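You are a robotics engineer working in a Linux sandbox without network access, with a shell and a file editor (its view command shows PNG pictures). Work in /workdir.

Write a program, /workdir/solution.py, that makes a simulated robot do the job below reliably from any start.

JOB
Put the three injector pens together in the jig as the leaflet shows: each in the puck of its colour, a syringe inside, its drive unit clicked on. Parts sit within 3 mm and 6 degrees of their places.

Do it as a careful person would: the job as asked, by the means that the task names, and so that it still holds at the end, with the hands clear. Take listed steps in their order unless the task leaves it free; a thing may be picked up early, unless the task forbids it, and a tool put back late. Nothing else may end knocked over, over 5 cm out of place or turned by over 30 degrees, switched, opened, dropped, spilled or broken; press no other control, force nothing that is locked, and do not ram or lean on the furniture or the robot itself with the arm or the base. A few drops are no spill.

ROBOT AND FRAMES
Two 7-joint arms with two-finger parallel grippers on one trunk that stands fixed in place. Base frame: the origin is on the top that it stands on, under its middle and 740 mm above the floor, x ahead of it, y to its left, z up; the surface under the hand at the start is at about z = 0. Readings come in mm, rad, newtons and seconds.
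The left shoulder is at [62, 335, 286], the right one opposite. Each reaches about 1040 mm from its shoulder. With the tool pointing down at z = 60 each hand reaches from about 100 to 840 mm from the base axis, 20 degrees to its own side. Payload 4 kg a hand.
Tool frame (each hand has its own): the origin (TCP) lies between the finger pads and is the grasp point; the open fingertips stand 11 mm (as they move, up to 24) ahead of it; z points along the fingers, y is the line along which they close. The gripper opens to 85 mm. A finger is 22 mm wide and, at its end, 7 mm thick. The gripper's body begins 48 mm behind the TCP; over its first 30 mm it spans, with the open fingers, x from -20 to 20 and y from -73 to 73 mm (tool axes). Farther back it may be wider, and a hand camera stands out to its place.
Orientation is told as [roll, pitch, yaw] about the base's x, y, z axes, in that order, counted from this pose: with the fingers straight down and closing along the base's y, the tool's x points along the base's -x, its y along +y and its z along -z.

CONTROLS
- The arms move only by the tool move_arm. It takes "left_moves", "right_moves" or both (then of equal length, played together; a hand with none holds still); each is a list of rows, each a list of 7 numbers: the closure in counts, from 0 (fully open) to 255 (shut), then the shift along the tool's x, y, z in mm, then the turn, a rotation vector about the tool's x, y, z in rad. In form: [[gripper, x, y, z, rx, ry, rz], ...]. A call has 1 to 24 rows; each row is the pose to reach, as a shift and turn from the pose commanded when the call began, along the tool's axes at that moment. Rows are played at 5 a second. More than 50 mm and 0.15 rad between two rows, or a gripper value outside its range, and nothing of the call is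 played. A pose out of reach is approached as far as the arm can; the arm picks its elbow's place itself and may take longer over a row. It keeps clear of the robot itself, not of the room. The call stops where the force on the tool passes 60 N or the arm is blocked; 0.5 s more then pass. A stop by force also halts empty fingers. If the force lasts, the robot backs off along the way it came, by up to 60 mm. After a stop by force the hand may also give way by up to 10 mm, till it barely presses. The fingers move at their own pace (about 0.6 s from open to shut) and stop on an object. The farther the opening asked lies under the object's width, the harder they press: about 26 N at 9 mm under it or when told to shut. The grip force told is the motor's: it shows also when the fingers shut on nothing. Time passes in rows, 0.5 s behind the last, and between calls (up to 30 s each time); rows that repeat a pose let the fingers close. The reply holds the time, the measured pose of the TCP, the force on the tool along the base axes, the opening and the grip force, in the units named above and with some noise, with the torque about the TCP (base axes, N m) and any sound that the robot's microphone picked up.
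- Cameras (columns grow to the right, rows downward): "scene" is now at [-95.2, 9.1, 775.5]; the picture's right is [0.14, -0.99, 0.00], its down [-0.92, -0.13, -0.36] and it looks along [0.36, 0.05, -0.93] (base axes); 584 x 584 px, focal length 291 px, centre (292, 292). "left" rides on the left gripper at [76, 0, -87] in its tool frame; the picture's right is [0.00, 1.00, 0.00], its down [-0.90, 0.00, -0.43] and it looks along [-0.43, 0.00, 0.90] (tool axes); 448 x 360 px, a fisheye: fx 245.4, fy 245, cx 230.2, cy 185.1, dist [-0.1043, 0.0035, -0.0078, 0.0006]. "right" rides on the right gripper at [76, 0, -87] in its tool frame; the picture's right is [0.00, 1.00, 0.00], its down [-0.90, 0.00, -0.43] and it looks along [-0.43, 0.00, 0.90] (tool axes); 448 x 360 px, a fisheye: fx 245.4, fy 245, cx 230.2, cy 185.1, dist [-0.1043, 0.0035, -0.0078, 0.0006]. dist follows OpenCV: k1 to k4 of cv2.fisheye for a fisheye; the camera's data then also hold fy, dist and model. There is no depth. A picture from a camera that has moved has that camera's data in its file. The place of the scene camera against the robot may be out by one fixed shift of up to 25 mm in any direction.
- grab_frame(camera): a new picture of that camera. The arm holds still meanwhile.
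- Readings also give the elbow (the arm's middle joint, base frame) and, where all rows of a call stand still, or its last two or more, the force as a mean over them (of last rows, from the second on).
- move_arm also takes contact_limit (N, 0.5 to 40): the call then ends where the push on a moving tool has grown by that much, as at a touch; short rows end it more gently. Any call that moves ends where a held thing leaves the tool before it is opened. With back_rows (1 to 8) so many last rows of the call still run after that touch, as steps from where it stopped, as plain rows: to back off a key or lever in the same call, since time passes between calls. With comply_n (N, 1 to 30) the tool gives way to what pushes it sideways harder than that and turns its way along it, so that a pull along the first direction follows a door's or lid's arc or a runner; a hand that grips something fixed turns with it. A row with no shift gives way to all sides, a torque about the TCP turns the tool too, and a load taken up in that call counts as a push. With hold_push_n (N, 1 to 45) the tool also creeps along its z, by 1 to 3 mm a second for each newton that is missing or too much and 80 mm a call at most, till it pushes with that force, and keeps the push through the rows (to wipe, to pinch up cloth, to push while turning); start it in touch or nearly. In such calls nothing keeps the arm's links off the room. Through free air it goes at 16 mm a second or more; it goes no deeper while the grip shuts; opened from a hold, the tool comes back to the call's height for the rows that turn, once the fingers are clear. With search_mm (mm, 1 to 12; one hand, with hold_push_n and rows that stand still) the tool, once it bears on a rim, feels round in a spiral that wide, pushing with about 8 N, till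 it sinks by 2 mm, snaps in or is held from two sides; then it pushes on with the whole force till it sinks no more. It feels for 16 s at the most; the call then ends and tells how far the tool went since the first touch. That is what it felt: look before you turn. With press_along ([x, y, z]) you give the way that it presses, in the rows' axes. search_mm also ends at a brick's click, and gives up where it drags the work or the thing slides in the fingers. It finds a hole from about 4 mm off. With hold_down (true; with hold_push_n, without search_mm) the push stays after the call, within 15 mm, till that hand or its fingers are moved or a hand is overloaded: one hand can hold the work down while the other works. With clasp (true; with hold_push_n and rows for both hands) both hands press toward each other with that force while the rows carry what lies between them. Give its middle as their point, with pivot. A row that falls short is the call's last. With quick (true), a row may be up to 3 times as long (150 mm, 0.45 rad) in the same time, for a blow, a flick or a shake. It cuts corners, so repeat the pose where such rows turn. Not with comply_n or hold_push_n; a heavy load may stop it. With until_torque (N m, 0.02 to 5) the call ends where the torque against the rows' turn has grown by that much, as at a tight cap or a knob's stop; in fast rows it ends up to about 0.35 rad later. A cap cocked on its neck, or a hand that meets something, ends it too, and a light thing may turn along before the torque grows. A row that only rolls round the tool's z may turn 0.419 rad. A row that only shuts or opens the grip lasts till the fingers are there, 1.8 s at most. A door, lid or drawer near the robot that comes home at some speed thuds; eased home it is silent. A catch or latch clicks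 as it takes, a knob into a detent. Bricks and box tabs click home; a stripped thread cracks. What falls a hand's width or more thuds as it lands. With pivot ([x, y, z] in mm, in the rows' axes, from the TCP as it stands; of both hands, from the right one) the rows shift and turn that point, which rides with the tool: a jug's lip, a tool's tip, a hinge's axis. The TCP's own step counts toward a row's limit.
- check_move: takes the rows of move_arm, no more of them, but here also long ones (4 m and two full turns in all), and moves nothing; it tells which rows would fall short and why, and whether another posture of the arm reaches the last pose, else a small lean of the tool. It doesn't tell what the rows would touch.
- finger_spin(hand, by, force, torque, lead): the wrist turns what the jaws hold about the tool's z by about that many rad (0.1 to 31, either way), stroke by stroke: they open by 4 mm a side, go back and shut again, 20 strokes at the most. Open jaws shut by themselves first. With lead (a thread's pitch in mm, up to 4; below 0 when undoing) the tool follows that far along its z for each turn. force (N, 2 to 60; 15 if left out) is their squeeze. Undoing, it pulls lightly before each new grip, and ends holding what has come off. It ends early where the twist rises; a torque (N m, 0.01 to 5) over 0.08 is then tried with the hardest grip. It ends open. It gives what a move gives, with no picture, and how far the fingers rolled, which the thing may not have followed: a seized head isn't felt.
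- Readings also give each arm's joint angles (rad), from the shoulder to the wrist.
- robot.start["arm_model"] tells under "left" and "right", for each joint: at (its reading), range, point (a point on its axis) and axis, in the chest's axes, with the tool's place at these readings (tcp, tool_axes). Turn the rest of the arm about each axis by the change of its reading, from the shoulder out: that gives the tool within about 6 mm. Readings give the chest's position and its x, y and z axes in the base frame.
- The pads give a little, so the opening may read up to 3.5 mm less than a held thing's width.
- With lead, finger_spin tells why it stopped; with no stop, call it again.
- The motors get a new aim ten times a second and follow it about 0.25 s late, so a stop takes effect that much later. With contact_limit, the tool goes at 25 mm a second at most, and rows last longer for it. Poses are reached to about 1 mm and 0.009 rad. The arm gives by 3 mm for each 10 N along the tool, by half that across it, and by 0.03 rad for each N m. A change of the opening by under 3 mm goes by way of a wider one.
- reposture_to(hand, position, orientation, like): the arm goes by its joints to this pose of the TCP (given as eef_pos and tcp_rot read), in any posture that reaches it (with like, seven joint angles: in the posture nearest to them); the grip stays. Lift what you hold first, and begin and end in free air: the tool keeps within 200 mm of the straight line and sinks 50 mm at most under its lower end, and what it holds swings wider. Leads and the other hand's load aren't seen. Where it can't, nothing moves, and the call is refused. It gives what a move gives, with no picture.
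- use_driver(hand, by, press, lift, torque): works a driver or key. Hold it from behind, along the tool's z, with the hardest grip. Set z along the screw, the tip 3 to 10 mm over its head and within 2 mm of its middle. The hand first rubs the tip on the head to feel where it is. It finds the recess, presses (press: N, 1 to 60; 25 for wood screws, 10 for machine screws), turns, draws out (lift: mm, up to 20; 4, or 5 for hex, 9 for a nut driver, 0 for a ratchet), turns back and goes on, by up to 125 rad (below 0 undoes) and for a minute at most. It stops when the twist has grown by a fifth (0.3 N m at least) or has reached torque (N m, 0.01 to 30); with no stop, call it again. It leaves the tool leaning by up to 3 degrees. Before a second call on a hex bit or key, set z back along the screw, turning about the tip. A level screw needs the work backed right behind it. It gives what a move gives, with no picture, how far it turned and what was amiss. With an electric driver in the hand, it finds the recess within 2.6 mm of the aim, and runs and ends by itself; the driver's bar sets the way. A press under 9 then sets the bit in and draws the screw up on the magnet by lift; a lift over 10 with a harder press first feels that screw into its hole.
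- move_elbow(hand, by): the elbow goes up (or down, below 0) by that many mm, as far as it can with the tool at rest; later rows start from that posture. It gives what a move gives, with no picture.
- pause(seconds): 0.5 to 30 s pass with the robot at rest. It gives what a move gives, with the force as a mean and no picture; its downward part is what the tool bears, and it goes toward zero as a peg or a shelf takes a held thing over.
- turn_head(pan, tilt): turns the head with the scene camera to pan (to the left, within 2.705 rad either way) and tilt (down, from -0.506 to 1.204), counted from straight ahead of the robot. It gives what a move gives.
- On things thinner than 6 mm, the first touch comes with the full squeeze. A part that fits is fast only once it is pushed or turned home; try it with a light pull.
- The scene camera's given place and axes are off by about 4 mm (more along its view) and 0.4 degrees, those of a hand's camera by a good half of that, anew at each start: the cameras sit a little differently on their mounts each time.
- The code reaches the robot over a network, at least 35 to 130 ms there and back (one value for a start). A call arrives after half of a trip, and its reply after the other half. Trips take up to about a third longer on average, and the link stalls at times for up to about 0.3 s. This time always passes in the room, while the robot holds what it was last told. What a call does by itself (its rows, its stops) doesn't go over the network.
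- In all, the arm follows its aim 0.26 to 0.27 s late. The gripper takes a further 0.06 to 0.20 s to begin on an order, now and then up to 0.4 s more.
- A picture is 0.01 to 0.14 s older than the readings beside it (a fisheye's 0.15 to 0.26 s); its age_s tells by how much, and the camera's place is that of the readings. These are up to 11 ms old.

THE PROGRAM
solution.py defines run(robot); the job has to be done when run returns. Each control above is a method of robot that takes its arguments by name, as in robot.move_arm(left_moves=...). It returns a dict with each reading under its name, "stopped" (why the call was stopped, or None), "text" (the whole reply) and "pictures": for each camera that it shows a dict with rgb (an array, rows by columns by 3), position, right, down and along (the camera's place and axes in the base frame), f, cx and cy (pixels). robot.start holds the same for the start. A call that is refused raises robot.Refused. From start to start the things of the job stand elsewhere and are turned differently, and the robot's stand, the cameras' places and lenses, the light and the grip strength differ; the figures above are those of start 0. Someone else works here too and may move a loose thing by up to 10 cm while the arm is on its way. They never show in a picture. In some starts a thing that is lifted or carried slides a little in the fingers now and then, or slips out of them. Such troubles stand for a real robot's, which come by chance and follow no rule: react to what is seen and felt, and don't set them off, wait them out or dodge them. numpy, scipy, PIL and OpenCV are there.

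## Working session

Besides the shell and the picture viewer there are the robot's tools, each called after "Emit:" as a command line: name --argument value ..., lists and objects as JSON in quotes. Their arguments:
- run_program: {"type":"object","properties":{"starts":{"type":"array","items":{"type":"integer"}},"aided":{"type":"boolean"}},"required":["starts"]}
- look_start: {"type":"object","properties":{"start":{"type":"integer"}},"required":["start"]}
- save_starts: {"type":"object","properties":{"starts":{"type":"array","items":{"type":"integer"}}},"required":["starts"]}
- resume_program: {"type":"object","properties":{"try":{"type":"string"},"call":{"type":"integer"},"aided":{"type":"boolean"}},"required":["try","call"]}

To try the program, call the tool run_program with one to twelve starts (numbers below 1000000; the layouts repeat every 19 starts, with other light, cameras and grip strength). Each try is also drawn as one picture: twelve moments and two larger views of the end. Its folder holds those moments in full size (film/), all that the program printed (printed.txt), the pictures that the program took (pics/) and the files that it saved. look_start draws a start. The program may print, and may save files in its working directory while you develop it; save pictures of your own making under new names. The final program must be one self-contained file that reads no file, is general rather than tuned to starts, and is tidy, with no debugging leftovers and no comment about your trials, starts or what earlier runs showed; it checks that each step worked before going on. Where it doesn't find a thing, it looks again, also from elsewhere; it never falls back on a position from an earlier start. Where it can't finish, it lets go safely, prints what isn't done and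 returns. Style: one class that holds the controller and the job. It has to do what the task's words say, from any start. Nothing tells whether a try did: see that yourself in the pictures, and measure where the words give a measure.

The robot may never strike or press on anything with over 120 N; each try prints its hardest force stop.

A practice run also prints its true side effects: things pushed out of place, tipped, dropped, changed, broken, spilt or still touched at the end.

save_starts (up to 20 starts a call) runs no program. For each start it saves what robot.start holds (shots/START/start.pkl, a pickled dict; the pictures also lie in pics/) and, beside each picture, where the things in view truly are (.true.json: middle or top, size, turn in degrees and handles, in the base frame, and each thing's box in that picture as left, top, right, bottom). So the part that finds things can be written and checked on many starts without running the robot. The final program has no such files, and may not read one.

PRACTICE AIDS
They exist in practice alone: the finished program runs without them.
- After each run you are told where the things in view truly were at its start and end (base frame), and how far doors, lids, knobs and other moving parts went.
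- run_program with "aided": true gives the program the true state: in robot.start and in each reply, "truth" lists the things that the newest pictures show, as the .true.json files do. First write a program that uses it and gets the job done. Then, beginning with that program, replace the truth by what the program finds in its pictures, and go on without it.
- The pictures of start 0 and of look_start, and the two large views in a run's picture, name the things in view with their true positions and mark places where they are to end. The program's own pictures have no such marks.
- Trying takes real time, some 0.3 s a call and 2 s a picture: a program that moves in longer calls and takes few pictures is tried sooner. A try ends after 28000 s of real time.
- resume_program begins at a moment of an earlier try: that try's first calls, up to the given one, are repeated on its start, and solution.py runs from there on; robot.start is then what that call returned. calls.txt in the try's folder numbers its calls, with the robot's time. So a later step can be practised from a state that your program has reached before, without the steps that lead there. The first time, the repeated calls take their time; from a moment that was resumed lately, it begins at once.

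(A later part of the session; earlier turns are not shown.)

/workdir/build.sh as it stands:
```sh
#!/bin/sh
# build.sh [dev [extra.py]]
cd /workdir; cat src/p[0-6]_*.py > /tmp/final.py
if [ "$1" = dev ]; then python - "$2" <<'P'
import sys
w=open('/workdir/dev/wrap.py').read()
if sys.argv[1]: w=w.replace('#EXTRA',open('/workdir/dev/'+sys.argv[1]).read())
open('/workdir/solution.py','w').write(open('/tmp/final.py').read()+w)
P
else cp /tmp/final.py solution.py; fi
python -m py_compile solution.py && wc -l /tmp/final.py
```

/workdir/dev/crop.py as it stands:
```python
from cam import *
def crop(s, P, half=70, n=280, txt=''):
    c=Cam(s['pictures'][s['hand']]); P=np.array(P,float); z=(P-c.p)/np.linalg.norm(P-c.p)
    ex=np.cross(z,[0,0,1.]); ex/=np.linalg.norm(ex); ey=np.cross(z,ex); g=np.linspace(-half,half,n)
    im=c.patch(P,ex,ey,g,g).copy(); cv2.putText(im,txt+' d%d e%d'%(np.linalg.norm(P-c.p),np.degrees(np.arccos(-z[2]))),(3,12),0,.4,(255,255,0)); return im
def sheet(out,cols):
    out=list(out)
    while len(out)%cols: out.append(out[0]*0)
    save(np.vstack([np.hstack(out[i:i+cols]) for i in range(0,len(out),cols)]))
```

Emit:
run_program --starts '[222,226,233,229,230,231]' --aided true

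```text
start 222: the program ran to its end; ended at 794 s after 402 calls; force stops 0; side effects: none; picture: runs/034_start222/film.png
truly, at the start (base frame, mm): orange pen shell middle [177.0, 122.0, 57.0], turned 82.0 degrees; filled pen syringe middle [257.0, 181.0, 52.0], turned 82.0 degrees; teal pen shell middle [108.0, 132.0, 57.0], turned 82.0 degrees; filled pen syringe middle [187.0, 191.0, 52.0], turned 82.0 degrees; purple pen shell middle [247.0, 111.0, 57.0], turned 82.0 degrees; filled pen syringe middle [118.0, 201.0, 52.0], turned 82.0 degrees; orange drive unit middle [372.0, -392.0, 37.0], turned 21.0 degrees; teal drive unit middle [289.0, -7.0, 37.0], turned -155.0 degrees; purple drive unit middle [167.0, -192.0, 37.0], turned 54.0 degrees; leaflet middle [470.0, -87.0, 133.0], turned -90.0 degrees; drive unit board middle [250.0, -330.0, 12.0], turned -90.0 degrees; shell board middle [182.0, 156.0, 24.0], turned -98.0 degrees
truly, at the end (base frame, mm): orange pen shell middle [220.0, -15.0, 55.0], turned 62.0 degrees; teal pen shell middle [220.0, -99.0, 55.0], turned 81.0 degrees; purple pen shell middle [220.0, -185.0, 55.0], turned 60.0 degrees; orange drive unit middle [220.0, -15.0, 125.0], turned 113.0 degrees; teal drive unit middle [220.0, -99.0, 125.0], turned -159.0 degrees; purple drive unit middle [220.0, -185.0, 125.0], turned 53.0 degrees; test vial middle [320.0, 703.0, 39.0], turned 90.0 degrees; drive unit board middle [250.0, -330.0, 12.0], turned -90.0 degrees; spacer sleeve middle [210.0, -895.0, 35.0], turned 90.0 degrees
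Mishap: dropped on purpose
All three pens are assembled.

start 226: the program ran to its end; ended at 727 s after 377 calls; force stops 0; side effects: none; picture: runs/034_start226/film.png
truly, at the start (base frame, mm): orange pen shell middle [284.0, 251.0, 57.0], turned 76.0 degrees; filled pen syringe middle [370.0, 301.0, 52.0], turned 76.0 degrees; teal pen shell middle [217.0, 268.0, 57.0], turned 76.0 degrees; filled pen syringe middle [302.0, 318.0, 52.0], turned 76.0 degrees; purple pen shell middle [352.0, 233.0, 57.0], turned 76.0 degrees; filled pen syringe middle [234.0, 336.0, 52.0], turned 76.0 degrees; orange drive unit middle [371.0, -161.0, 37.0], turned 16.0 degrees; teal drive unit middle [417.0, 81.0, 37.0], turned 131.0 degrees; purple drive unit middle [322.0, -313.0, 37.0], turned -41.0 degrees; leaflet middle [578.0, -76.0, 133.0], turned -88.0 degrees; shell board middle [293.0, 284.0, 24.0], turned -104.0 degrees; drive unit board middle [350.0, -230.0, 12.0], turned -90.0 degrees
truly, at the end (base frame, mm): orange pen shell middle [320.0, 85.0, 55.0], turned 41.0 degrees; teal pen shell middle [320.0, -1.0, 55.0], turned 49.0 degrees; purple pen shell middle [320.0, -85.0, 55.0], turned 57.0 degrees; orange drive unit middle [320.0, 85.0, 125.0], turned 37.0 degrees; teal drive unit middle [320.0, -1.0, 125.0], turned 112.0 degrees; purple drive unit middle [320.0, -85.0, 125.0], turned -31.0 degrees; test vial middle [355.0, 803.0, 39.0], turned 90.0 degrees; spacer sleeve middle [310.0, -795.0, 35.0], turned 90.0 degrees; test vial middle [420.0, 803.0, 39.0], turned 90.0 degrees; test vial middle [290.0, 803.0, 39.0], turned 90.0 degrees; spacer sleeve middle [255.0, -795.0, 35.0], turned 90.0 degrees; spacer sleeve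 middle [310.0, -855.0, 35.0], turned 90.0 degrees; test vial middle [355.0, 865.0, 39.0], turned 90.0 degrees; test vial middle [420.0, 865.0, 39.0], turned 90.0 degrees; spacer sleeve middle [255.0, -855.0, 35.0], turned 90.0 degrees; spacer board middle [200.0, -825.0, 16.0], turned -90.0 degrees
Mishap: dropped on purpose
All three pens are assembled.

start 233: the program ran to its end; ended at 779 s after 401 calls; force stops 0; side effects: none; picture: runs/034_start233/film.png
truly, at the start (base frame, mm): orange pen shell middle [237.0, 208.0, 57.0], turned 97.0 degrees; filled pen syringe middle [298.0, 286.0, 52.0], turned 97.0 degrees; teal pen shell middle [168.0, 200.0, 57.0], turned 97.0 degrees; filled pen syringe middle [229.0, 277.0, 52.0], turned 97.0 degrees; purple pen shell middle [307.0, 216.0, 57.0], turned 97.0 degrees; filled pen syringe middle [159.0, 269.0, 52.0], turned 97.0 degrees; orange drive unit middle [304.0, -180.0, 49.0], turned -132.0 degrees; teal drive unit middle [307.0, -96.0, 37.0], turned -50.0 degrees; purple drive unit middle [350.0, -4.0, 37.0], turned -180.0 degrees; leaflet middle [484.0, 0.0, 133.0], turned -90.0 degrees; drive unit board middle [219.0, -196.0, 12.0], turned -90.0 degrees; shell board middle [233.0, 243.0, 24.0], turned -83.0 degrees
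truly, at the end (base frame, mm): orange pen shell middle [220.0, 85.0, 55.0], turned 75.0 degrees; filled pen syringe middle [220.0, -85.0, 62.0], turned 156.0 degrees; teal pen shell middle [220.0, 1.0, 55.0], turned 69.0 degrees; filled pen syringe middle [219.0, 0.0, 62.0], turned 95.0 degrees; purple pen shell middle [220.0, -85.0, 55.0], turned 119.0 degrees; filled pen syringe middle [220.0, 85.0, 62.0], turned 72.0 degrees; orange drive unit middle [220.0, 85.0, 125.0], turned -85.0 degrees; teal drive unit middle [220.0, 1.0, 125.0], turned -21.0 degrees; purple drive unit middle [220.0, -85.0, 125.0], turned -170.0 degrees; test vial middle [320.0, 803.0, 39.0], turned 90.0 degrees; test vial middle [255.0, 803.0, 39.0], turned 90.0 degrees; spacer sleeve middle [210.0, -795.0, 35.0], turned 90.0 degrees; test vial middle [320.0, 865.0, 39.0], turned 90.0 degrees; test vial middle [190.0, 803.0, 39.0], turned 90.0 degrees; test vial middle [255.0, 865.0, 39.0], turned 90.0 degrees; spacer sleeve middle [155.0, -795.0, 35.0], turned 90.0 degrees
Mishap: dropped on purpose
All three pens are assembled.

start 229: the program ran to its end; ended at 954 s after 467 calls; force stops 0; side effects: none; picture: runs/034_start229/film.png
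truly, at the start (base frame, mm): orange pen shell middle [315.0, 181.0, 57.0], turned 118.0 degrees; filled pen syringe middle [344.0, 276.0, 52.0], turned 118.0 degrees; teal pen shell middle [253.0, 148.0, 57.0], turned 118.0 degrees; filled pen syringe middle [282.0, 243.0, 52.0], turned 118.0 degrees; purple pen shell middle [376.0, 214.0, 57.0], turned 118.0 degrees; filled pen syringe middle [220.0, 210.0, 52.0], turned 118.0 degrees; orange drive unit middle [484.0, -145.0, 37.0], turned -103.0 degrees; teal drive unit middle [375.0, -91.0, 47.0], turned 9.0 degrees; purple drive unit middle [303.0, -204.0, 37.0], turned -111.0 degrees; leaflet middle [627.0, -55.0, 133.0], turned -88.0 degrees; shell board middle [298.0, 212.0, 24.0], turned -62.0 degrees; drive unit board middle [400.0, -280.0, 12.0], turned -90.0 degrees
truly, at the end (base frame, mm): orange pen shell middle [370.0, 35.0, 55.0], turned 75.0 degrees; filled pen syringe middle [369.0, -135.0, 62.0], turned 68.0 degrees; teal pen shell middle [370.0, -50.0, 55.0], turned 100.0 degrees; filled pen syringe middle [369.0, -50.0, 62.0], turned 69.0 degrees; purple pen shell middle [370.0, -135.0, 55.0], turned 68.0 degrees; filled pen syringe middle [370.0, 35.0, 62.0], turned -104.0 degrees; orange drive unit middle [370.0, 35.0, 125.0], turned -63.0 degrees; teal drive unit middle [370.0, -50.0, 125.0], turned -22.0 degrees; purple drive unit middle [370.0, -135.0, 125.0], turned -82.0 degrees; test vial middle [470.0, 753.0, 39.0], turned 90.0 degrees; spacer sleeve middle [360.0, -845.0, 35.0], turned 90.0 degrees; spacer sleeve middle [305.0, -845.0, 35.0], turned 90.0 degrees; spacer sleeve middle [360.0, -905.0, 35.0], turned 90.0 degrees; spacer sleeve middle [305.0, -905.0, 35.0], turned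 90.0 degrees; drive unit board middle [400.0, -280.0, 12.0], turned -90.0 degrees; spacer board middle [250.0, -875.0, 16.0], turned -90.0 degrees
Mishap: dropped on purpose
Mishap: the fingers met something on the way to the syringe
All three pens are assembled.

start 230: the program ran to its end; ended at 714 s after 381 calls; force stops 0; side effects: none; picture: runs/034_start230/film.png
truly, at the start (base frame, mm): orange pen shell middle [307.0, 147.0, 57.0], turned 59.0 degrees; filled pen syringe middle [403.0, 172.0, 52.0], turned 59.0 degrees; teal pen shell middle [246.0, 183.0, 57.0], turned 59.0 degrees; filled pen syringe middle [342.0, 208.0, 52.0], turned 59.0 degrees; purple pen shell middle [367.0, 112.0, 57.0], turned 59.0 degrees; filled pen syringe middle [282.0, 243.0, 52.0], turned 59.0 degrees; orange drive unit middle [228.0, -122.0, 37.0], turned 8.0 degrees; teal drive unit middle [405.0, -147.0, 37.0], turned -5.0 degrees; purple drive unit middle [388.0, -232.0, 37.0], turned -154.0 degrees; leaflet middle [575.0, -108.0, 133.0], turned -89.0 degrees; shell board middle [324.0, 177.0, 24.0], turned -121.0 degrees; drive unit board middle [350.0, -330.0, 12.0], turned -90.0 degrees
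truly, at the end (base frame, mm): orange pen shell middle [320.0, -15.0, 55.0], turned 54.0 degrees; teal pen shell middle [320.0, -100.0, 55.0], turned 31.0 degrees; purple pen shell middle [320.0, -185.0, 55.0], turned 32.0 degrees; orange drive unit middle [320.0, -15.0, 125.0], turned 8.0 degrees; teal drive unit middle [320.0, -100.0, 125.0], turned -25.0 degrees; purple drive unit middle [320.0, -185.0, 125.0], turned -165.0 degrees; test vial middle [355.0, 703.0, 39.0], turned 90.0 degrees; test vial middle [420.0, 703.0, 39.0], turned 90.0 degrees; test vial middle [290.0, 703.0, 39.0], turned 90.0 degrees; test vial middle [420.0, 765.0, 39.0], turned 90.0 degrees; drive unit board middle [350.0, -330.0, 12.0], turned -90.0 degrees; spacer sleeve middle [310.0, -895.0, 35.0], turned 90.0 degrees; spacer sleeve middle [255.0, -895.0, 35.0], turned 90.0 degrees
Mishap: dropped on purpose
All three pens are assembled.

start 231: the program ran to its end; ended at 821 s after 409 calls; force stops 0; side effects: none; picture: runs/034_start231/film.png
truly, at the start (base frame, mm): orange pen shell middle [299.0, 253.0, 57.0], turned 81.0 degrees; filled pen syringe middle [379.0, 311.0, 52.0], turned 81.0 degrees; teal pen shell middle [230.0, 263.0, 57.0], turned 81.0 degrees; filled pen syringe middle [310.0, 322.0, 52.0], turned 81.0 degrees; purple pen shell middle [369.0, 242.0, 57.0], turned 81.0 degrees; filled pen syringe middle [241.0, 332.0, 52.0], turned 81.0 degrees; orange drive unit middle [417.0, -321.0, 10.0], turned -160.0 degrees; teal drive unit middle [337.0, 55.0, 47.0], turned 22.0 degrees; purple drive unit middle [242.0, 84.0, 37.0], turned -74.0 degrees; leaflet middle [580.0, -36.0, 133.0], turned -90.0 degrees; shell board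 middle [305.0, 287.0, 24.0], turned -99.0 degrees; drive unit board middle [309.0, -237.0, 12.0], turned -93.0 degrees
truly, at the end (base frame, mm): orange pen shell middle [320.0, 85.0, 55.0], turned 71.0 degrees; teal pen shell middle [320.0, 0.0, 55.0], turned 62.0 degrees; purple pen shell middle [320.0, -85.0, 55.0], turned 82.0 degrees; orange drive unit middle [320.0, 85.0, 125.0], turned 130.0 degrees; teal drive unit middle [320.0, 0.0, 125.0], turned -18.0 degrees; purple drive unit middle [320.0, -85.0, 125.0], turned -74.0 degrees; test vial middle [355.0, 803.0, 39.0], turned 90.0 degrees; test vial middle [420.0, 803.0, 39.0], turned 90.0 degrees; spacer sleeve middle [310.0, -795.0, 35.0], turned 90.0 degrees; test vial middle [290.0, 803.0, 39.0], turned 90.0 degrees; spacer sleeve middle [255.0, -795.0, 35.0], turned 90.0 degrees; spacer sleeve middle [310.0, -855.0, 35.0], turned 90.0 degrees; test vial middle [420.0, 865.0, 39.0], turned 90.0 degrees; spacer sleeve middle [255.0, -855.0, 35.0], turned 90.0 degrees; spacer board middle [200.0, -825.0, 16.0], turned -90.0 degrees; shell board middle [305.0, 287.0, 24.0], turned -99.0 degrees
Mishap: dropped on purpose
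All three pens are assembled.
```

```bash
cd /workdir && cat dev/ver.py && python dev/ver.py 034 222:220:-99 226:320:-1 230:320:-100 231:320:0 && ./build.sh && grep -n "open(\|pickle\|import \|^class \|truth" solution.py
```

```text
"""ver.py RUN start:x:y ...  -> /tmp/a.png : per pen, the neck just before the drive goes on and the finished pen"""
import sys, glob, json, cv2, numpy as np
def proj(c,P):
    q=(P-np.array(c['position']))@np.array([c['right'],c['down'],c['along']]).T
    r=np.hypot(q[...,0],q[...,1])+1e-9; a=np.arctan2(r,q[...,2]); b=a*np.polyval([*c['dist'][::-1],1],a*a)
    return np.float32(np.stack([q[...,0]/r*b*c['f']+c['cx'],q[...,1]/r*b*c['fy']+c['cy']],-1))
def crop(f,c,P,hx,hy,s):
    z=P-np.array(c['position']); z/=np.linalg.norm(z); ex=np.cross(z,[0,0,1.]); ex/=np.linalg.norm(ex); ey=np.cross(z,ex)
    gx=np.arange(-hx,hx,1/s); gy=np.arange(-hy,hy,1/s)
    im=cv2.remap(cv2.imread(f),proj(c,P+gx[None,:,None]*ex+gy[:,None,None]*ey),None,cv2.INTER_CUBIC)
    return im
run=sys.argv[1]; rows=[]
for a in sys.argv[2:]:
    st,x,y=a.split(':'); x,y=float(x),float(y)
    F=[f for f in sorted(glob.glob(f'/workdir/runs/{run}_start{st}/pics/*.png'),key=lambda f:int(f.split('/')[-1].split('_')[0])) if 'scene' not in f]
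    C=[json.load(open(f[:-3]+'json')) for f in F]; row=[]
    for dy in (85,0,-85):
        P=np.array([x,y+dy,100.]); cand=[]
        for i,(f,c) in enumerate(zip(F,C)):
            d=P-np.array(c['position']); D=np.linalg.norm(d); ang=np.arccos(d@c['along']/D)
            if abs(D-180)<8 and 0.12<ang<0.24: cand.append(i)
        tiles=[crop(F[i],C[i],P-[0,0,12],22,32,2.5) for i in cand[-1:]] or [np.zeros((160,110,3),np.uint8)]
        # finished pen: last review views, most side-on
        Q=np.array([x,y+dy,70.]); best=[]
        for i in range(len(F)-4,len(F)):
            d=Q-np.array(C[i]['position']); D=np.linalg.norm(d); p=proj(C[i],Q)
            if 40<p[0]<410 and 20<p[1]<215: best.append((d[2]/D,i))
        for _,i in sorted(best,reverse=True)[:2]: tiles.append(crop(F[i],C[i],Q+[0,0,15],30,53.33,1.5)[:160])
        while len(tiles)<3: tiles.append(np.zeros((160,90,3),np.uint8))
        row+=tiles
    im=np.hstack(row); cv2.putText(im,st,(2,14),0,.5,(0,255,255)); rows.append(im)
cv2.imwrite('/tmp/a.png',np.vstack(rows))
1617 /tmp/final.py
11:from itertools import product
12:from types import SimpleNamespace as Record
14:import cv2
15:import numpy as np
16:from scipy.interpolate import interp1d
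17:from scipy.optimize import least_squares
18:from scipy.spatial.transform import Rotation, Slerp
298:class PenAssembler:
938:    def neck_is_open(self, shell, views):
1164:                if filled or colour == self.pen and not self.neck_is_open(shell, self.views):
1484:            return None if self.neck_is_open(self.measure(self.fitted["shell", self.pen], views), views) else part
```

View /tmp/a.png

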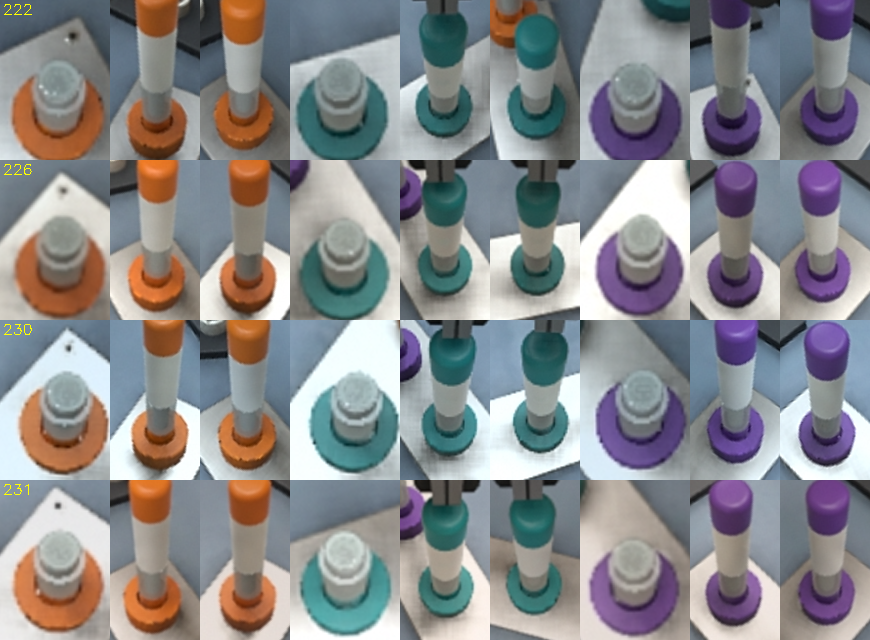

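Emit:
run_program --starts '[240,241,242,243,244,245,246,247,248,249]' --aided false

```text
start 240: the program ran to its end; ended at 555 s after 315 calls; force stops 0; side effects: none; picture: runs/035_start240/film.png
truly, at the start (base frame, mm): orange pen shell middle [251.0, 211.0, 57.0], turned 105.0 degrees; filled pen syringe middle [301.0, 296.0, 52.0], turned 105.0 degrees; teal pen shell middle [183.0, 193.0, 57.0], turned 105.0 degrees; filled pen syringe middle [233.0, 279.0, 52.0], turned 105.0 degrees; purple pen shell middle [318.0, 229.0, 57.0], turned 105.0 degrees; filled pen syringe middle [165.0, 261.0, 52.0], turned 105.0 degrees; orange drive unit middle [185.0, -144.0, 37.0], turned 77.0 degrees; teal drive unit middle [340.0, 27.0, 47.0], turned 71.0 degrees; purple drive unit middle [190.0, -253.0, 37.0], turned 84.0 degrees; leaflet middle [562.0, 85.0, 133.0], turned -86.0 degrees; drive unit board middle [350.0, -230.0, 12.0], turned -90.0 degrees; shell board middle [242.0, 245.0, 24.0], turned -75.0 degrees
truly, at the end (base frame, mm): orange pen shell middle [320.0, 85.0, 55.0], turned 84.0 degrees; teal pen shell middle [320.0, 0.0, 55.0], turned 75.0 degrees; purple pen shell middle [320.0, -85.0, 55.0], turned 73.0 degrees; orange drive unit middle [320.0, 85.0, 125.0], turned 117.0 degrees; teal drive unit middle [320.0, 0.0, 125.0], turned 72.0 degrees; purple drive unit middle [320.0, -85.0, 125.0], turned 113.0 degrees; test vial middle [355.0, 803.0, 39.0], turned 90.0 degrees; test vial middle [420.0, 803.0, 39.0], turned 90.0 degrees; spacer sleeve middle [310.0, -795.0, 35.0], turned 90.0 degrees; test vial middle [290.0, 803.0, 39.0], turned 90.0 degrees; spacer sleeve middle [255.0, -795.0, 35.0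], turned 90.0 degrees; spacer sleeve middle [310.0, -855.0, 35.0], turned 90.0 degrees; test vial middle [355.0, 865.0, 39.0], turned 90.0 degrees; test vial middle [420.0, 865.0, 39.0], turned 90.0 degrees; spacer sleeve middle [255.0, -855.0, 35.0], turned 90.0 degrees; spacer board middle [200.0, -825.0, 16.0], turned -90.0 degrees
All three pens are assembled.

start 241: the program ran to its end; ended at 577 s after 312 calls; force stops 0; side effects: none; picture: runs/035_start241/film.png
truly, at the start (base frame, mm): orange pen shell middle [177.0, 122.0, 57.0], turned 82.0 degrees; filled pen syringe middle [257.0, 181.0, 52.0], turned 82.0 degrees; teal pen shell middle [108.0, 132.0, 57.0], turned 82.0 degrees; filled pen syringe middle [188.0, 191.0, 52.0], turned 82.0 degrees; purple pen shell middle [247.0, 111.0, 57.0], turned 82.0 degrees; filled pen syringe middle [118.0, 201.0, 52.0], turned 82.0 degrees; orange drive unit middle [372.0, -392.0, 37.0], turned 21.0 degrees; teal drive unit middle [289.0, -7.0, 37.0], turned -155.0 degrees; purple drive unit middle [167.0, -192.0, 37.0], turned 54.0 degrees; leaflet middle [470.0, -87.0, 133.0], turned -90.0 degrees; shell board middle [182.0, 156.0, 24.0], turned -98.0 degrees; drive unit board middle [250.0, -330.0, 12.0], turned -90.0 degrees
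truly, at the end (base frame, mm): orange pen shell middle [220.0, -15.0, 55.0], turned 71.0 degrees; teal pen shell middle [220.0, -99.0, 55.0], turned 88.0 degrees; purple pen shell middle [220.0, -185.0, 55.0], turned 64.0 degrees; orange drive unit middle [220.0, -15.0, 125.0], turned 111.0 degrees; teal drive unit middle [220.0, -99.0, 125.0], turned -166.0 degrees; purple drive unit middle [220.0, -185.0, 125.0], turned 54.0 degrees; test vial middle [320.0, 703.0, 39.0], turned 90.0 degrees; test vial middle [190.0, 765.0, 39.0], turned 90.0 degrees; drive unit board middle [250.0, -330.0, 12.0], turned -90.0 degrees; spacer sleeve middle [210.0, -895.0, 35.0], turned 90.0 degrees
All three pens are assembled.

start 242: the program ran to its end; ended at 829 s after 414 calls; force stops 0; side effects: none; picture: runs/035_start242/film.png
truly, at the start (base frame, mm): orange pen shell middle [336.0, 185.0, 57.0], turned 92.0 degrees; filled pen syringe middle [403.0, 257.0, 52.0], turned 92.0 degrees; teal pen shell middle [266.0, 183.0, 57.0], turned 92.0 degrees; filled pen syringe middle [333.0, 255.0, 52.0], turned 92.0 degrees; purple pen shell middle [406.0, 187.0, 57.0], turned 92.0 degrees; filled pen syringe middle [263.0, 253.0, 52.0], turned 92.0 degrees; orange drive unit middle [273.0, -185.0, 37.0], turned 106.0 degrees; teal drive unit middle [355.0, -362.0, 49.0], turned 4.0 degrees; purple drive unit middle [358.0, -211.0, 37.0], turned 5.0 degrees; shell board middle [335.0, 220.0, 24.0], turned -88.0 degrees; leaflet middle [595.0, -120.0, 133.0], turned -91.0 degrees; drive unit board middle [322.0, -316.0, 12.0], turned -112.0 degrees
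truly, at the end (base frame, mm): orange pen shell middle [370.0, 35.0, 55.0], turned 61.0 degrees; filled pen syringe middle [370.0, -135.0, 62.0], turned 32.0 degrees; teal pen shell middle [370.0, -50.0, 55.0], turned 72.0 degrees; filled pen syringe middle [371.0, -50.0, 62.0], turned 78.0 degrees; purple pen shell middle [370.0, -134.0, 55.0], turned -116.0 degrees; orange drive unit middle [370.0, 35.0, 125.0], turned 143.0 degrees; teal drive unit middle [370.0, -50.0, 125.0], turned 74.0 degrees; purple drive unit middle [370.0, -134.0, 125.0], turned 25.0 degrees; test vial middle [405.0, 753.0, 39.0], turned 90.0 degrees; test vial middle [340.0, 753.0, 39.0], turned 90.0 degrees; test vial middle [470.0, 753.0, 39.0], turned 90.0 degrees; test vial middle [405.0, 815.0, 39.0], turned 90.0 degrees; test vial middle [340.0, 815.0, 39.0], turned 90.0 degrees; test vial middle [470.0, 815.0, 39.0], turned 90.0 degrees; spacer sleeve middle [360.0, -845.0, 35.0], turned 90.0 degrees; spacer sleeve middle [305.0, -845.0, 35.0], turned 90.0 degrees
Mishap: stopped in row 16 (left hand): the held thing left the tool; the commanded pose is now the measured one
All three pens are assembled.

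start 243: the program ran to its end; ended at 502 s after 288 calls; force stops 0; side effects: none; picture: runs/035_start243/film.png
truly, at the start (base frame, mm): orange pen shell middle [268.0, 239.0, 57.0], turned 103.0 degrees; filled pen syringe middle [320.0, 323.0, 52.0], turned 103.0 degrees; teal pen shell middle [200.0, 223.0, 57.0], turned 103.0 degrees; filled pen syringe middle [252.0, 307.0, 52.0], turned 103.0 degrees; purple pen shell middle [336.0, 255.0, 57.0], turned 103.0 degrees; filled pen syringe middle [184.0, 291.0, 52.0], turned 103.0 degrees; orange drive unit middle [144.0, -278.0, 37.0], turned 156.0 degrees; teal drive unit middle [329.0, 49.0, 37.0], turned -28.0 degrees; purple drive unit middle [336.0, -151.0, 37.0], turned 36.0 degrees; leaflet middle [522.0, -28.0, 133.0], turned -89.0 degrees; shell board middle [260.0, 273.0, 24.0], turned -77.0 degrees; drive unit board middle [300.0, -230.0, 12.0], turned -90.0 degrees
truly, at the end (base frame, mm): orange pen shell middle [270.0, 85.0, 55.0], turned 93.0 degrees; teal pen shell middle [270.0, 0.0, 55.0], turned 71.0 degrees; purple pen shell middle [270.0, -85.0, 55.0], turned 138.0 degrees; orange drive unit middle [270.0, 85.0, 125.0], turned 146.0 degrees; teal drive unit middle [270.0, 0.0, 125.0], turned -39.0 degrees; purple drive unit middle [270.0, -85.0, 125.0], turned 46.0 degrees; test vial middle [370.0, 803.0, 39.0], turned 90.0 degrees; spacer sleeve middle [260.0, -795.0, 35.0], turned 90.0 degrees; spacer sleeve middle [205.0, -795.0, 35.0], turned 90.0 degrees; spacer sleeve middle [260.0, -855.0, 35.0], turned 90.0 degrees; test vial middle [240.0, 865.0, 39.0], turned 90.0 degrees; spacer sleeve middle [205.0, -855.0, 35.0], turned 90.0 degrees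; spacer board middle [150.0, -825.0, 16.0], turned -90.0 degrees; shell board middle [260.0, 273.0, 24.0], turned -77.0 degrees
All three pens are assembled.

start 244: the program ran to its end; ended at 563 s after 295 calls; force stops 0; side effects: none; picture: runs/035_start244/film.png
truly, at the start (base frame, mm): orange pen shell middle [280.0, 99.0, 57.0], turned 117.0 degrees; filled pen syringe middle [310.0, 193.0, 52.0], turned 117.0 degrees; teal pen shell middle [218.0, 66.0, 57.0], turned 117.0 degrees; filled pen syringe middle [248.0, 161.0, 52.0], turned 117.0 degrees; purple pen shell middle [342.0, 131.0, 57.0], turned 117.0 degrees; filled pen syringe middle [185.0, 129.0, 52.0], turned 117.0 degrees; orange drive unit middle [355.0, -150.0, 37.0], turned 71.0 degrees; teal drive unit middle [168.0, -447.0, 37.0], turned 53.0 degrees; purple drive unit middle [283.0, -110.0, 47.0], turned 108.0 degrees; leaflet middle [524.0, -133.0, 133.0], turned -89.0 degrees; shell board middle [264.0, 130.0, 24.0], turned -63.0 degrees; drive unit board middle [300.0, -380.0, 12.0], turned -90.0 degrees
truly, at the end (base frame, mm): orange pen shell middle [270.0, -65.0, 55.0], turned 106.0 degrees; teal pen shell middle [270.0, -150.0, 55.0], turned 100.0 degrees; purple pen shell middle [270.0, -235.0, 55.0], turned 89.0 degrees; orange drive unit middle [270.0, -65.0, 125.0], turned 71.0 degrees; teal drive unit middle [270.0, -150.0, 125.0], turned 171.0 degrees; purple drive unit middle [270.0, -235.0, 125.0], turned 119.0 degrees; test vial middle [370.0, 653.0, 39.0], turned 90.0 degrees; test vial middle [305.0, 653.0, 39.0], turned 90.0 degrees; test vial middle [240.0, 653.0, 39.0], turned 90.0 degrees; drive unit board middle [300.0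, -380.0, 12.0], turned -90.0 degrees
All three pens are assembled.

start 245: the program ran to its end; ended at 730 s after 367 calls; force stops 0; side effects: none; picture: runs/035_start245/film.png
truly, at the start (base frame, mm): orange pen shell middle [284.0, 251.0, 57.0], turned 76.0 degrees; filled pen syringe middle [369.0, 301.0, 52.0], turned 76.0 degrees; teal pen shell middle [217.0, 268.0, 57.0], turned 76.0 degrees; filled pen syringe middle [302.0, 319.0, 52.0], turned 76.0 degrees; purple pen shell middle [352.0, 233.0, 57.0], turned 76.0 degrees; filled pen syringe middle [234.0, 336.0, 52.0], turned 76.0 degrees; orange drive unit middle [371.0, -161.0, 37.0], turned 16.0 degrees; teal drive unit middle [417.0, 81.0, 37.0], turned 132.0 degrees; purple drive unit middle [322.0, -313.0, 37.0], turned -41.0 degrees; leaflet middle [578.0, -75.0, 133.0], turned -88.0 degrees; drive unit board middle [350.0, -230.0, 12.0], turned -90.0 degrees; shell board middle [293.0, 285.0, 24.0], turned -104.0 degrees
truly, at the end (base frame, mm): orange pen shell middle [320.0, 85.0, 55.0], turned 42.0 degrees; filled pen syringe middle [320.0, -85.0, 62.0], turned 8.0 degrees; teal pen shell middle [320.0, 0.0, 55.0], turned 46.0 degrees; filled pen syringe middle [321.0, 1.0, 62.0], turned 53.0 degrees; purple pen shell middle [320.0, -85.0, 55.0], turned 65.0 degrees; orange drive unit middle [320.0, 85.0, 125.0], turned 37.0 degrees; teal drive unit middle [320.0, 0.0, 125.0], turned 95.0 degrees; purple drive unit middle [320.0, -84.0, 125.0], turned -10.0 degrees; test vial middle [355.0, 803.0, 39.0], turned 90.0 degrees; spacer sleeve middle [310.0, -795.0, 35.0], turned 90.0 degrees; test vial middle [420.0, 803.0, 39.0], turned 90.0 degrees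; test vial middle [290.0, 803.0, 39.0], turned 90.0 degrees; spacer sleeve middle [255.0, -795.0, 35.0], turned 90.0 degrees; spacer sleeve middle [310.0, -855.0, 35.0], turned 90.0 degrees; test vial middle [355.0, 865.0, 39.0], turned 90.0 degrees; test vial middle [420.0, 865.0, 39.0], turned 90.0 degrees
Mishap: stopped in row 11 (left hand): the held thing left the tool; the commanded pose is now the measured one
All three pens are assembled.

start 246: the program ran to its end; ended at 555 s after 318 calls; force stops 0; side effects: none; picture: runs/035_start246/film.png
truly, at the start (base frame, mm): orange pen shell middle [248.0, 185.0, 57.0], turned 91.0 degrees; filled pen syringe middle [317.0, 255.0, 52.0], turned 91.0 degrees; teal pen shell middle [178.0, 184.0, 57.0], turned 91.0 degrees; filled pen syringe middle [247.0, 255.0, 52.0], turned 91.0 degrees; purple pen shell middle [318.0, 185.0, 57.0], turned 91.0 degrees; filled pen syringe middle [177.0, 254.0, 52.0], turned 91.0 degrees; orange drive unit middle [246.0, -93.0, 47.0], turned 30.0 degrees; teal drive unit middle [242.0, -9.0, 47.0], turned -73.0 degrees; purple drive unit middle [378.0, -136.0, 37.0], turned 142.0 degrees; leaflet middle [525.0, 10.0, 133.0], turned -89.0 degrees; shell board middle [247.0, 220.0, 24.0], turned -89.0 degrees; drive unit board middle [300.0, -280.0, 12.0], turned -90.0 degrees
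truly, at the end (base frame, mm): orange pen shell middle [270.0, 35.0, 55.0], turned 51.0 degrees; teal pen shell middle [270.0, -50.0, 55.0], turned 60.0 degrees; purple pen shell middle [270.0, -135.0, 55.0], turned 61.0 degrees; orange drive unit middle [270.0, 35.0, 125.0], turned 31.0 degrees; teal drive unit middle [270.0, -50.0, 125.0], turned -83.0 degrees; purple drive unit middle [270.0, -135.0, 125.0], turned 132.0 degrees; test vial middle [370.0, 753.0, 39.0], turned 90.0 degrees; spacer sleeve middle [260.0, -845.0, 35.0], turned 90.0 degrees; spacer sleeve middle [205.0, -845.0, 35.0], turned 90.0 degrees; spacer sleeve middle [260.0, -905.0, 35.0], turned 90.0 degrees; drive unit board middle [300.0, -280.0, 12.0], turned -90.0 degrees; spacer sleeve middle [205.0, -905.0, 35.0], turned 90.0 degrees
All three pens are assembled.

start 247: the program ran to its end; ended at 2371 s after 1056 calls; force stops 0; side effects: none; picture: runs/035_start247/film.png
truly, at the start (base frame, mm): orange pen shell middle [286.0, 232.0, 57.0], turned 111.0 degrees; filled pen syringe middle [326.0, 322.0, 52.0], turned 111.0 degrees; teal pen shell middle [221.0, 206.0, 57.0], turned 111.0 degrees; filled pen syringe middle [261.0, 297.0, 52.0], turned 111.0 degrees; purple pen shell middle [351.0, 257.0, 57.0], turned 111.0 degrees; filled pen syringe middle [196.0, 272.0, 52.0], turned 111.0 degrees; orange drive unit middle [151.0, -21.0, 37.0], turned 106.0 degrees; teal drive unit middle [251.0, -147.0, 37.0], turned 139.0 degrees; purple drive unit middle [302.0, -97.0, 47.0], turned 151.0 degrees; leaflet middle [530.0, -4.0, 133.0], turned -92.0 degrees; drive unit board middle [300.0, -230.0, 12.0], turned -90.0 degrees; shell board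 middle [274.0, 264.0, 24.0], turned -69.0 degrees; test vial middle [370.0, 803.0, 39.0], turned 90.0 degrees; test vial middle [305.0, 803.0, 39.0], turned 90.0 degrees; test vial middle [240.0, 803.0, 39.0], turned 90.0 degrees; test vial middle [370.0, 865.0, 39.0], turned 90.0 degrees
truly, at the end (base frame, mm): orange pen shell middle [270.0, 85.0, 55.0], turned 71.0 degrees; filled pen syringe middle [326.0, 322.0, 52.0], turned 111.0 degrees; teal pen shell middle [270.0, 0.0, 55.0], turned 82.0 degrees; purple pen shell middle [301.0, -26.0, 55.0], turned 118.0 degrees; orange drive unit middle [270.0, 85.0, 125.0], turned 96.0 degrees; teal drive unit middle [270.0, 0.0, 125.0], turned -92.0 degrees; purple drive unit middle [386.0, 35.0, 37.0], turned 161.0 degrees; test vial middle [370.0, 803.0, 39.0], turned 90.0 degrees; test vial middle [305.0, 803.0, 39.0], turned 90.0 degrees; spacer sleeve middle [260.0, -795.0, 35.0], turned 90.0 degrees; spacer sleeve middle [205.0, -795.0, 35.0], turned 90.0 degrees; spacer sleeve middle [260.0, -855.0, 35.0], turned 90.0 degrees; test vial middle [240.0, 865.0, 39.0], turned 90.0 degrees; spacer sleeve middle [205.0, -855.0, 35.0], turned 90.0 degrees; spacer board middle [150.0, -825.0, 16.0], turned -90.0 degrees; shell board middle [273.0, 264.0, 24.0], turned -69.0 degrees
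Mishap: stopped in row 19 (right hand): the held thing left the tool; the commanded pose is now the measured one
Mishap: no shell is seen
Mishap: no shell is seen
Mishap: no shell is seen
Mishap: no shell is seen
Mishap: no shell is seen
Mishap: no shell is seen
Mishap: no shell is seen
Mishap: no shell is seen
Mishap: no shell is seen
Mishap: no shell is seen
Mishap: no shell is seen
Mishap: stopped in row 11 (right hand): the held thing left the tool; the commanded pose is now the measured one
Not fitted: purple shell, purple syringe, purple drive

start 248: the program ran to its end; ended at 528 s after 304 calls; force stops 0; side effects: none; picture: runs/035_start248/film.png
truly, at the start (base frame, mm): orange pen shell middle [315.0, 181.0, 57.0], turned 118.0 degrees; filled pen syringe middle [344.0, 276.0, 52.0], turned 118.0 degrees; teal pen shell middle [253.0, 148.0, 57.0], turned 118.0 degrees; filled pen syringe middle [282.0, 243.0, 52.0], turned 118.0 degrees; purple pen shell middle [376.0, 214.0, 57.0], turned 118.0 degrees; filled pen syringe middle [220.0, 210.0, 52.0], turned 118.0 degrees; orange drive unit middle [484.0, -145.0, 37.0], turned -103.0 degrees; teal drive unit middle [375.0, -91.0, 47.0], turned 9.0 degrees; purple drive unit middle [303.0, -204.0, 37.0], turned -111.0 degrees; drive unit board middle [400.0, -280.0, 12.0], turned -90.0 degrees; leaflet middle [627.0, -55.0, 133.0], turned -88.0 degrees; shell board middle [298.0, 212.0, 24.0], turned -62.0 degrees
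truly, at the end (base frame, mm): orange pen shell middle [370.0, 35.0, 55.0], turned 75.0 degrees; teal pen shell middle [370.0, -49.0, 55.0], turned 98.0 degrees; purple pen shell middle [370.0, -134.0, 55.0], turned 69.0 degrees; orange drive unit middle [370.0, 35.0, 125.0], turned -63.0 degrees; teal drive unit middle [370.0, -49.0, 125.0], turned -21.0 degrees; purple drive unit middle [370.0, -134.0, 125.0], turned -92.0 degrees; test vial middle [470.0, 753.0, 39.0], turned 90.0 degrees; spacer sleeve middle [360.0, -845.0, 35.0], turned 90.0 degrees; spacer sleeve middle [305.0, -845.0, 35.0], turned 90.0 degrees; spacer sleeve middle [360.0, -905.0, 35.0], turned 90.0 degrees; spacer sleeve middle [305.0, -905.0, 35.0], turned 90.0 degrees; drive unit board middle [400.0, -280.0, 12.0], turned -90.0 degrees; spacer board middle [250.0, -875.0, 16.0], turned -90.0 degrees
All three pens are assembled.

start 249: the program ran to its end; ended at 703 s after 356 calls; force stops 0; side effects: none; picture: runs/035_start249/film.png
truly, at the start (base frame, mm): orange pen shell middle [307.0, 147.0, 57.0], turned 59.0 degrees; filled pen syringe middle [403.0, 172.0, 52.0], turned 59.0 degrees; teal pen shell middle [246.0, 183.0, 57.0], turned 59.0 degrees; filled pen syringe middle [342.0, 207.0, 52.0], turned 59.0 degrees; purple pen shell middle [367.0, 112.0, 57.0], turned 59.0 degrees; filled pen syringe middle [282.0, 243.0, 52.0], turned 59.0 degrees; orange drive unit middle [228.0, -122.0, 37.0], turned 8.0 degrees; teal drive unit middle [405.0, -147.0, 37.0], turned -5.0 degrees; purple drive unit middle [388.0, -232.0, 37.0], turned -154.0 degrees; leaflet middle [575.0, -108.0, 133.0], turned -89.0 degrees; shell board middle [325.0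, 177.0, 24.0], turned -121.0 degrees; drive unit board middle [350.0, -330.0, 12.0], turned -90.0 degrees
truly, at the end (base frame, mm): orange pen shell middle [320.0, -15.0, 55.0], turned 28.0 degrees; teal pen shell middle [320.0, -100.0, 55.0], turned 42.0 degrees; filled pen syringe middle [320.0, -101.0, 62.0], turned 38.0 degrees; purple pen shell middle [320.0, -185.0, 55.0], turned 65.0 degrees; filled pen syringe middle [320.0, -15.0, 62.0], turned 27.0 degrees; orange drive unit middle [320.0, -15.0, 125.0], turned 11.0 degrees; teal drive unit middle [320.0, -100.0, 125.0], turned 15.0 degrees; purple drive unit middle [320.0, -185.0, 125.0], turned -133.0 degrees; test vial middle [355.0, 703.0, 39.0], turned 90.0 degrees; test vial middle [420.0, 703.0, 39.0], turned 90.0 degrees; test vial middle [420.0, 765.0, 39.0], turned 90.0 degrees; drive unit board middle [350.0, -330.0, 12.0], turned -90.0 degrees; spacer sleeve middle [310.0, -895.0, 35.0], turned 90.0 degrees; spacer sleeve middle [255.0, -895.0, 35.0], turned 90.0 degrees
Mishap: stopped in row 13 (left hand): the held thing left the tool; the commanded pose is now the measured one
All three pens are assembled.
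```

```bash
cd /workdir && cp solution.py dev/solution_035.py && ls runs/035_start247 && ls runs/035_start247/pics | wc -l && grep -n "left the tool" runs/035_start247/calls.txt | head; head -5 runs/035_start247/calls.txt | cut -c1-200; cat dev/off.py
```

```text
calls.txt
film
film.png
pics
printed.txt
solution.py
706
1 1.6 s move_arm
2 2.7 s move_arm
3 7.0 s reposture_to
4 9.3 s move_arm
5 10.9 s move_arm
"""offline harness on recorded shots"""
from crop import *
import time, os, types
exec(''.join(open(f).read() for f in sorted(glob.glob('/workdir/src/p[0-6]_*.py'))))
np.set_printoptions(precision=1,suppress=True,linewidth=190)
class Fake:
    Refused=ValueError
    def grab_frame(s,camera): return s.shot
def job(S):
    r=Fake(); r.start=S[0]; j=PenAssembler(r)
    if 'mount' in S[-1]:
        j.mount=S[-1]['mount']; j.pucks={c:Record(kind='puck',colour=c,foot=f,axis=UP,holder=None) for c,f in S[-1]['pucks'].items()}
    return j
def mk(j,s):
    j.state=j.robot.shot=s; j.hand=s['hand']; v=j.look(); v.s=s; return v
def show(v):
    return f"<{(v.colour or '')[:1]}{v.kind[:2]} {middle(v).round(1)}" + ('' if v.axis[2] == 1 else f" ax({v.axis[0]:.2f} {v.axis[1]:.2f} {v.axis[2]:.2f})") + (f" s{v.score:.2f}>" if hasattr(v, 'score') else '>')
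def err(part,T):
    T=[t for t in T if part.kind in t['name'] and 'board' not in t['name'] and (part.colour or '') in t['name']]
    return min((middle(part)-t['centre'] for t in T),key=norm) if T else np.full(3,np.nan)
def draw(v,part,half=60,n=240,txt=''):
    P=middle(part); z=unit(P-v.place); ex=unit(np.cross(z,UP)); ey=np.cross(z,ex); g=np.linspace(-half,half,n)
    im=sample(v.image,project(v,P+g[None,:,None]*ex+g[:,None,None]*ey)); im=np.uint8(np.clip(im[...,:3]*(110,125,140)*(.6+.4*im[...,3:]),0,255)).copy()
    m=OUTLINE[part.kind]; t=v.place-part.foot; ab=t@part.axis; f=unit(t-ab*part.axis); Q=part.foot+m.points@np.array([f,np.cross(part.axis,f),part.axis])
    Q=Q[(m.ends*(ab-m.points[:,2])>=0)&(m.points[:,2]>=HIDDEN[part.holder])]; d=Q-v.place; Q=v.place+d*(norm(P-v.place)/(d@z))[:,None]-P
    for x,y in zip(Q@ex,Q@ey):
        x,y=int(round((x+half)/2/half*(n-1))),int(round((y+half)/2/half*(n-1)))
        if 0<=x<n-1 and 0<=y<n-1: im[y:y+2,x:x+2]=(255,255,0)
    cv2.putText(im,txt,(3,12),0,.4,(255,255,0)); return im
```

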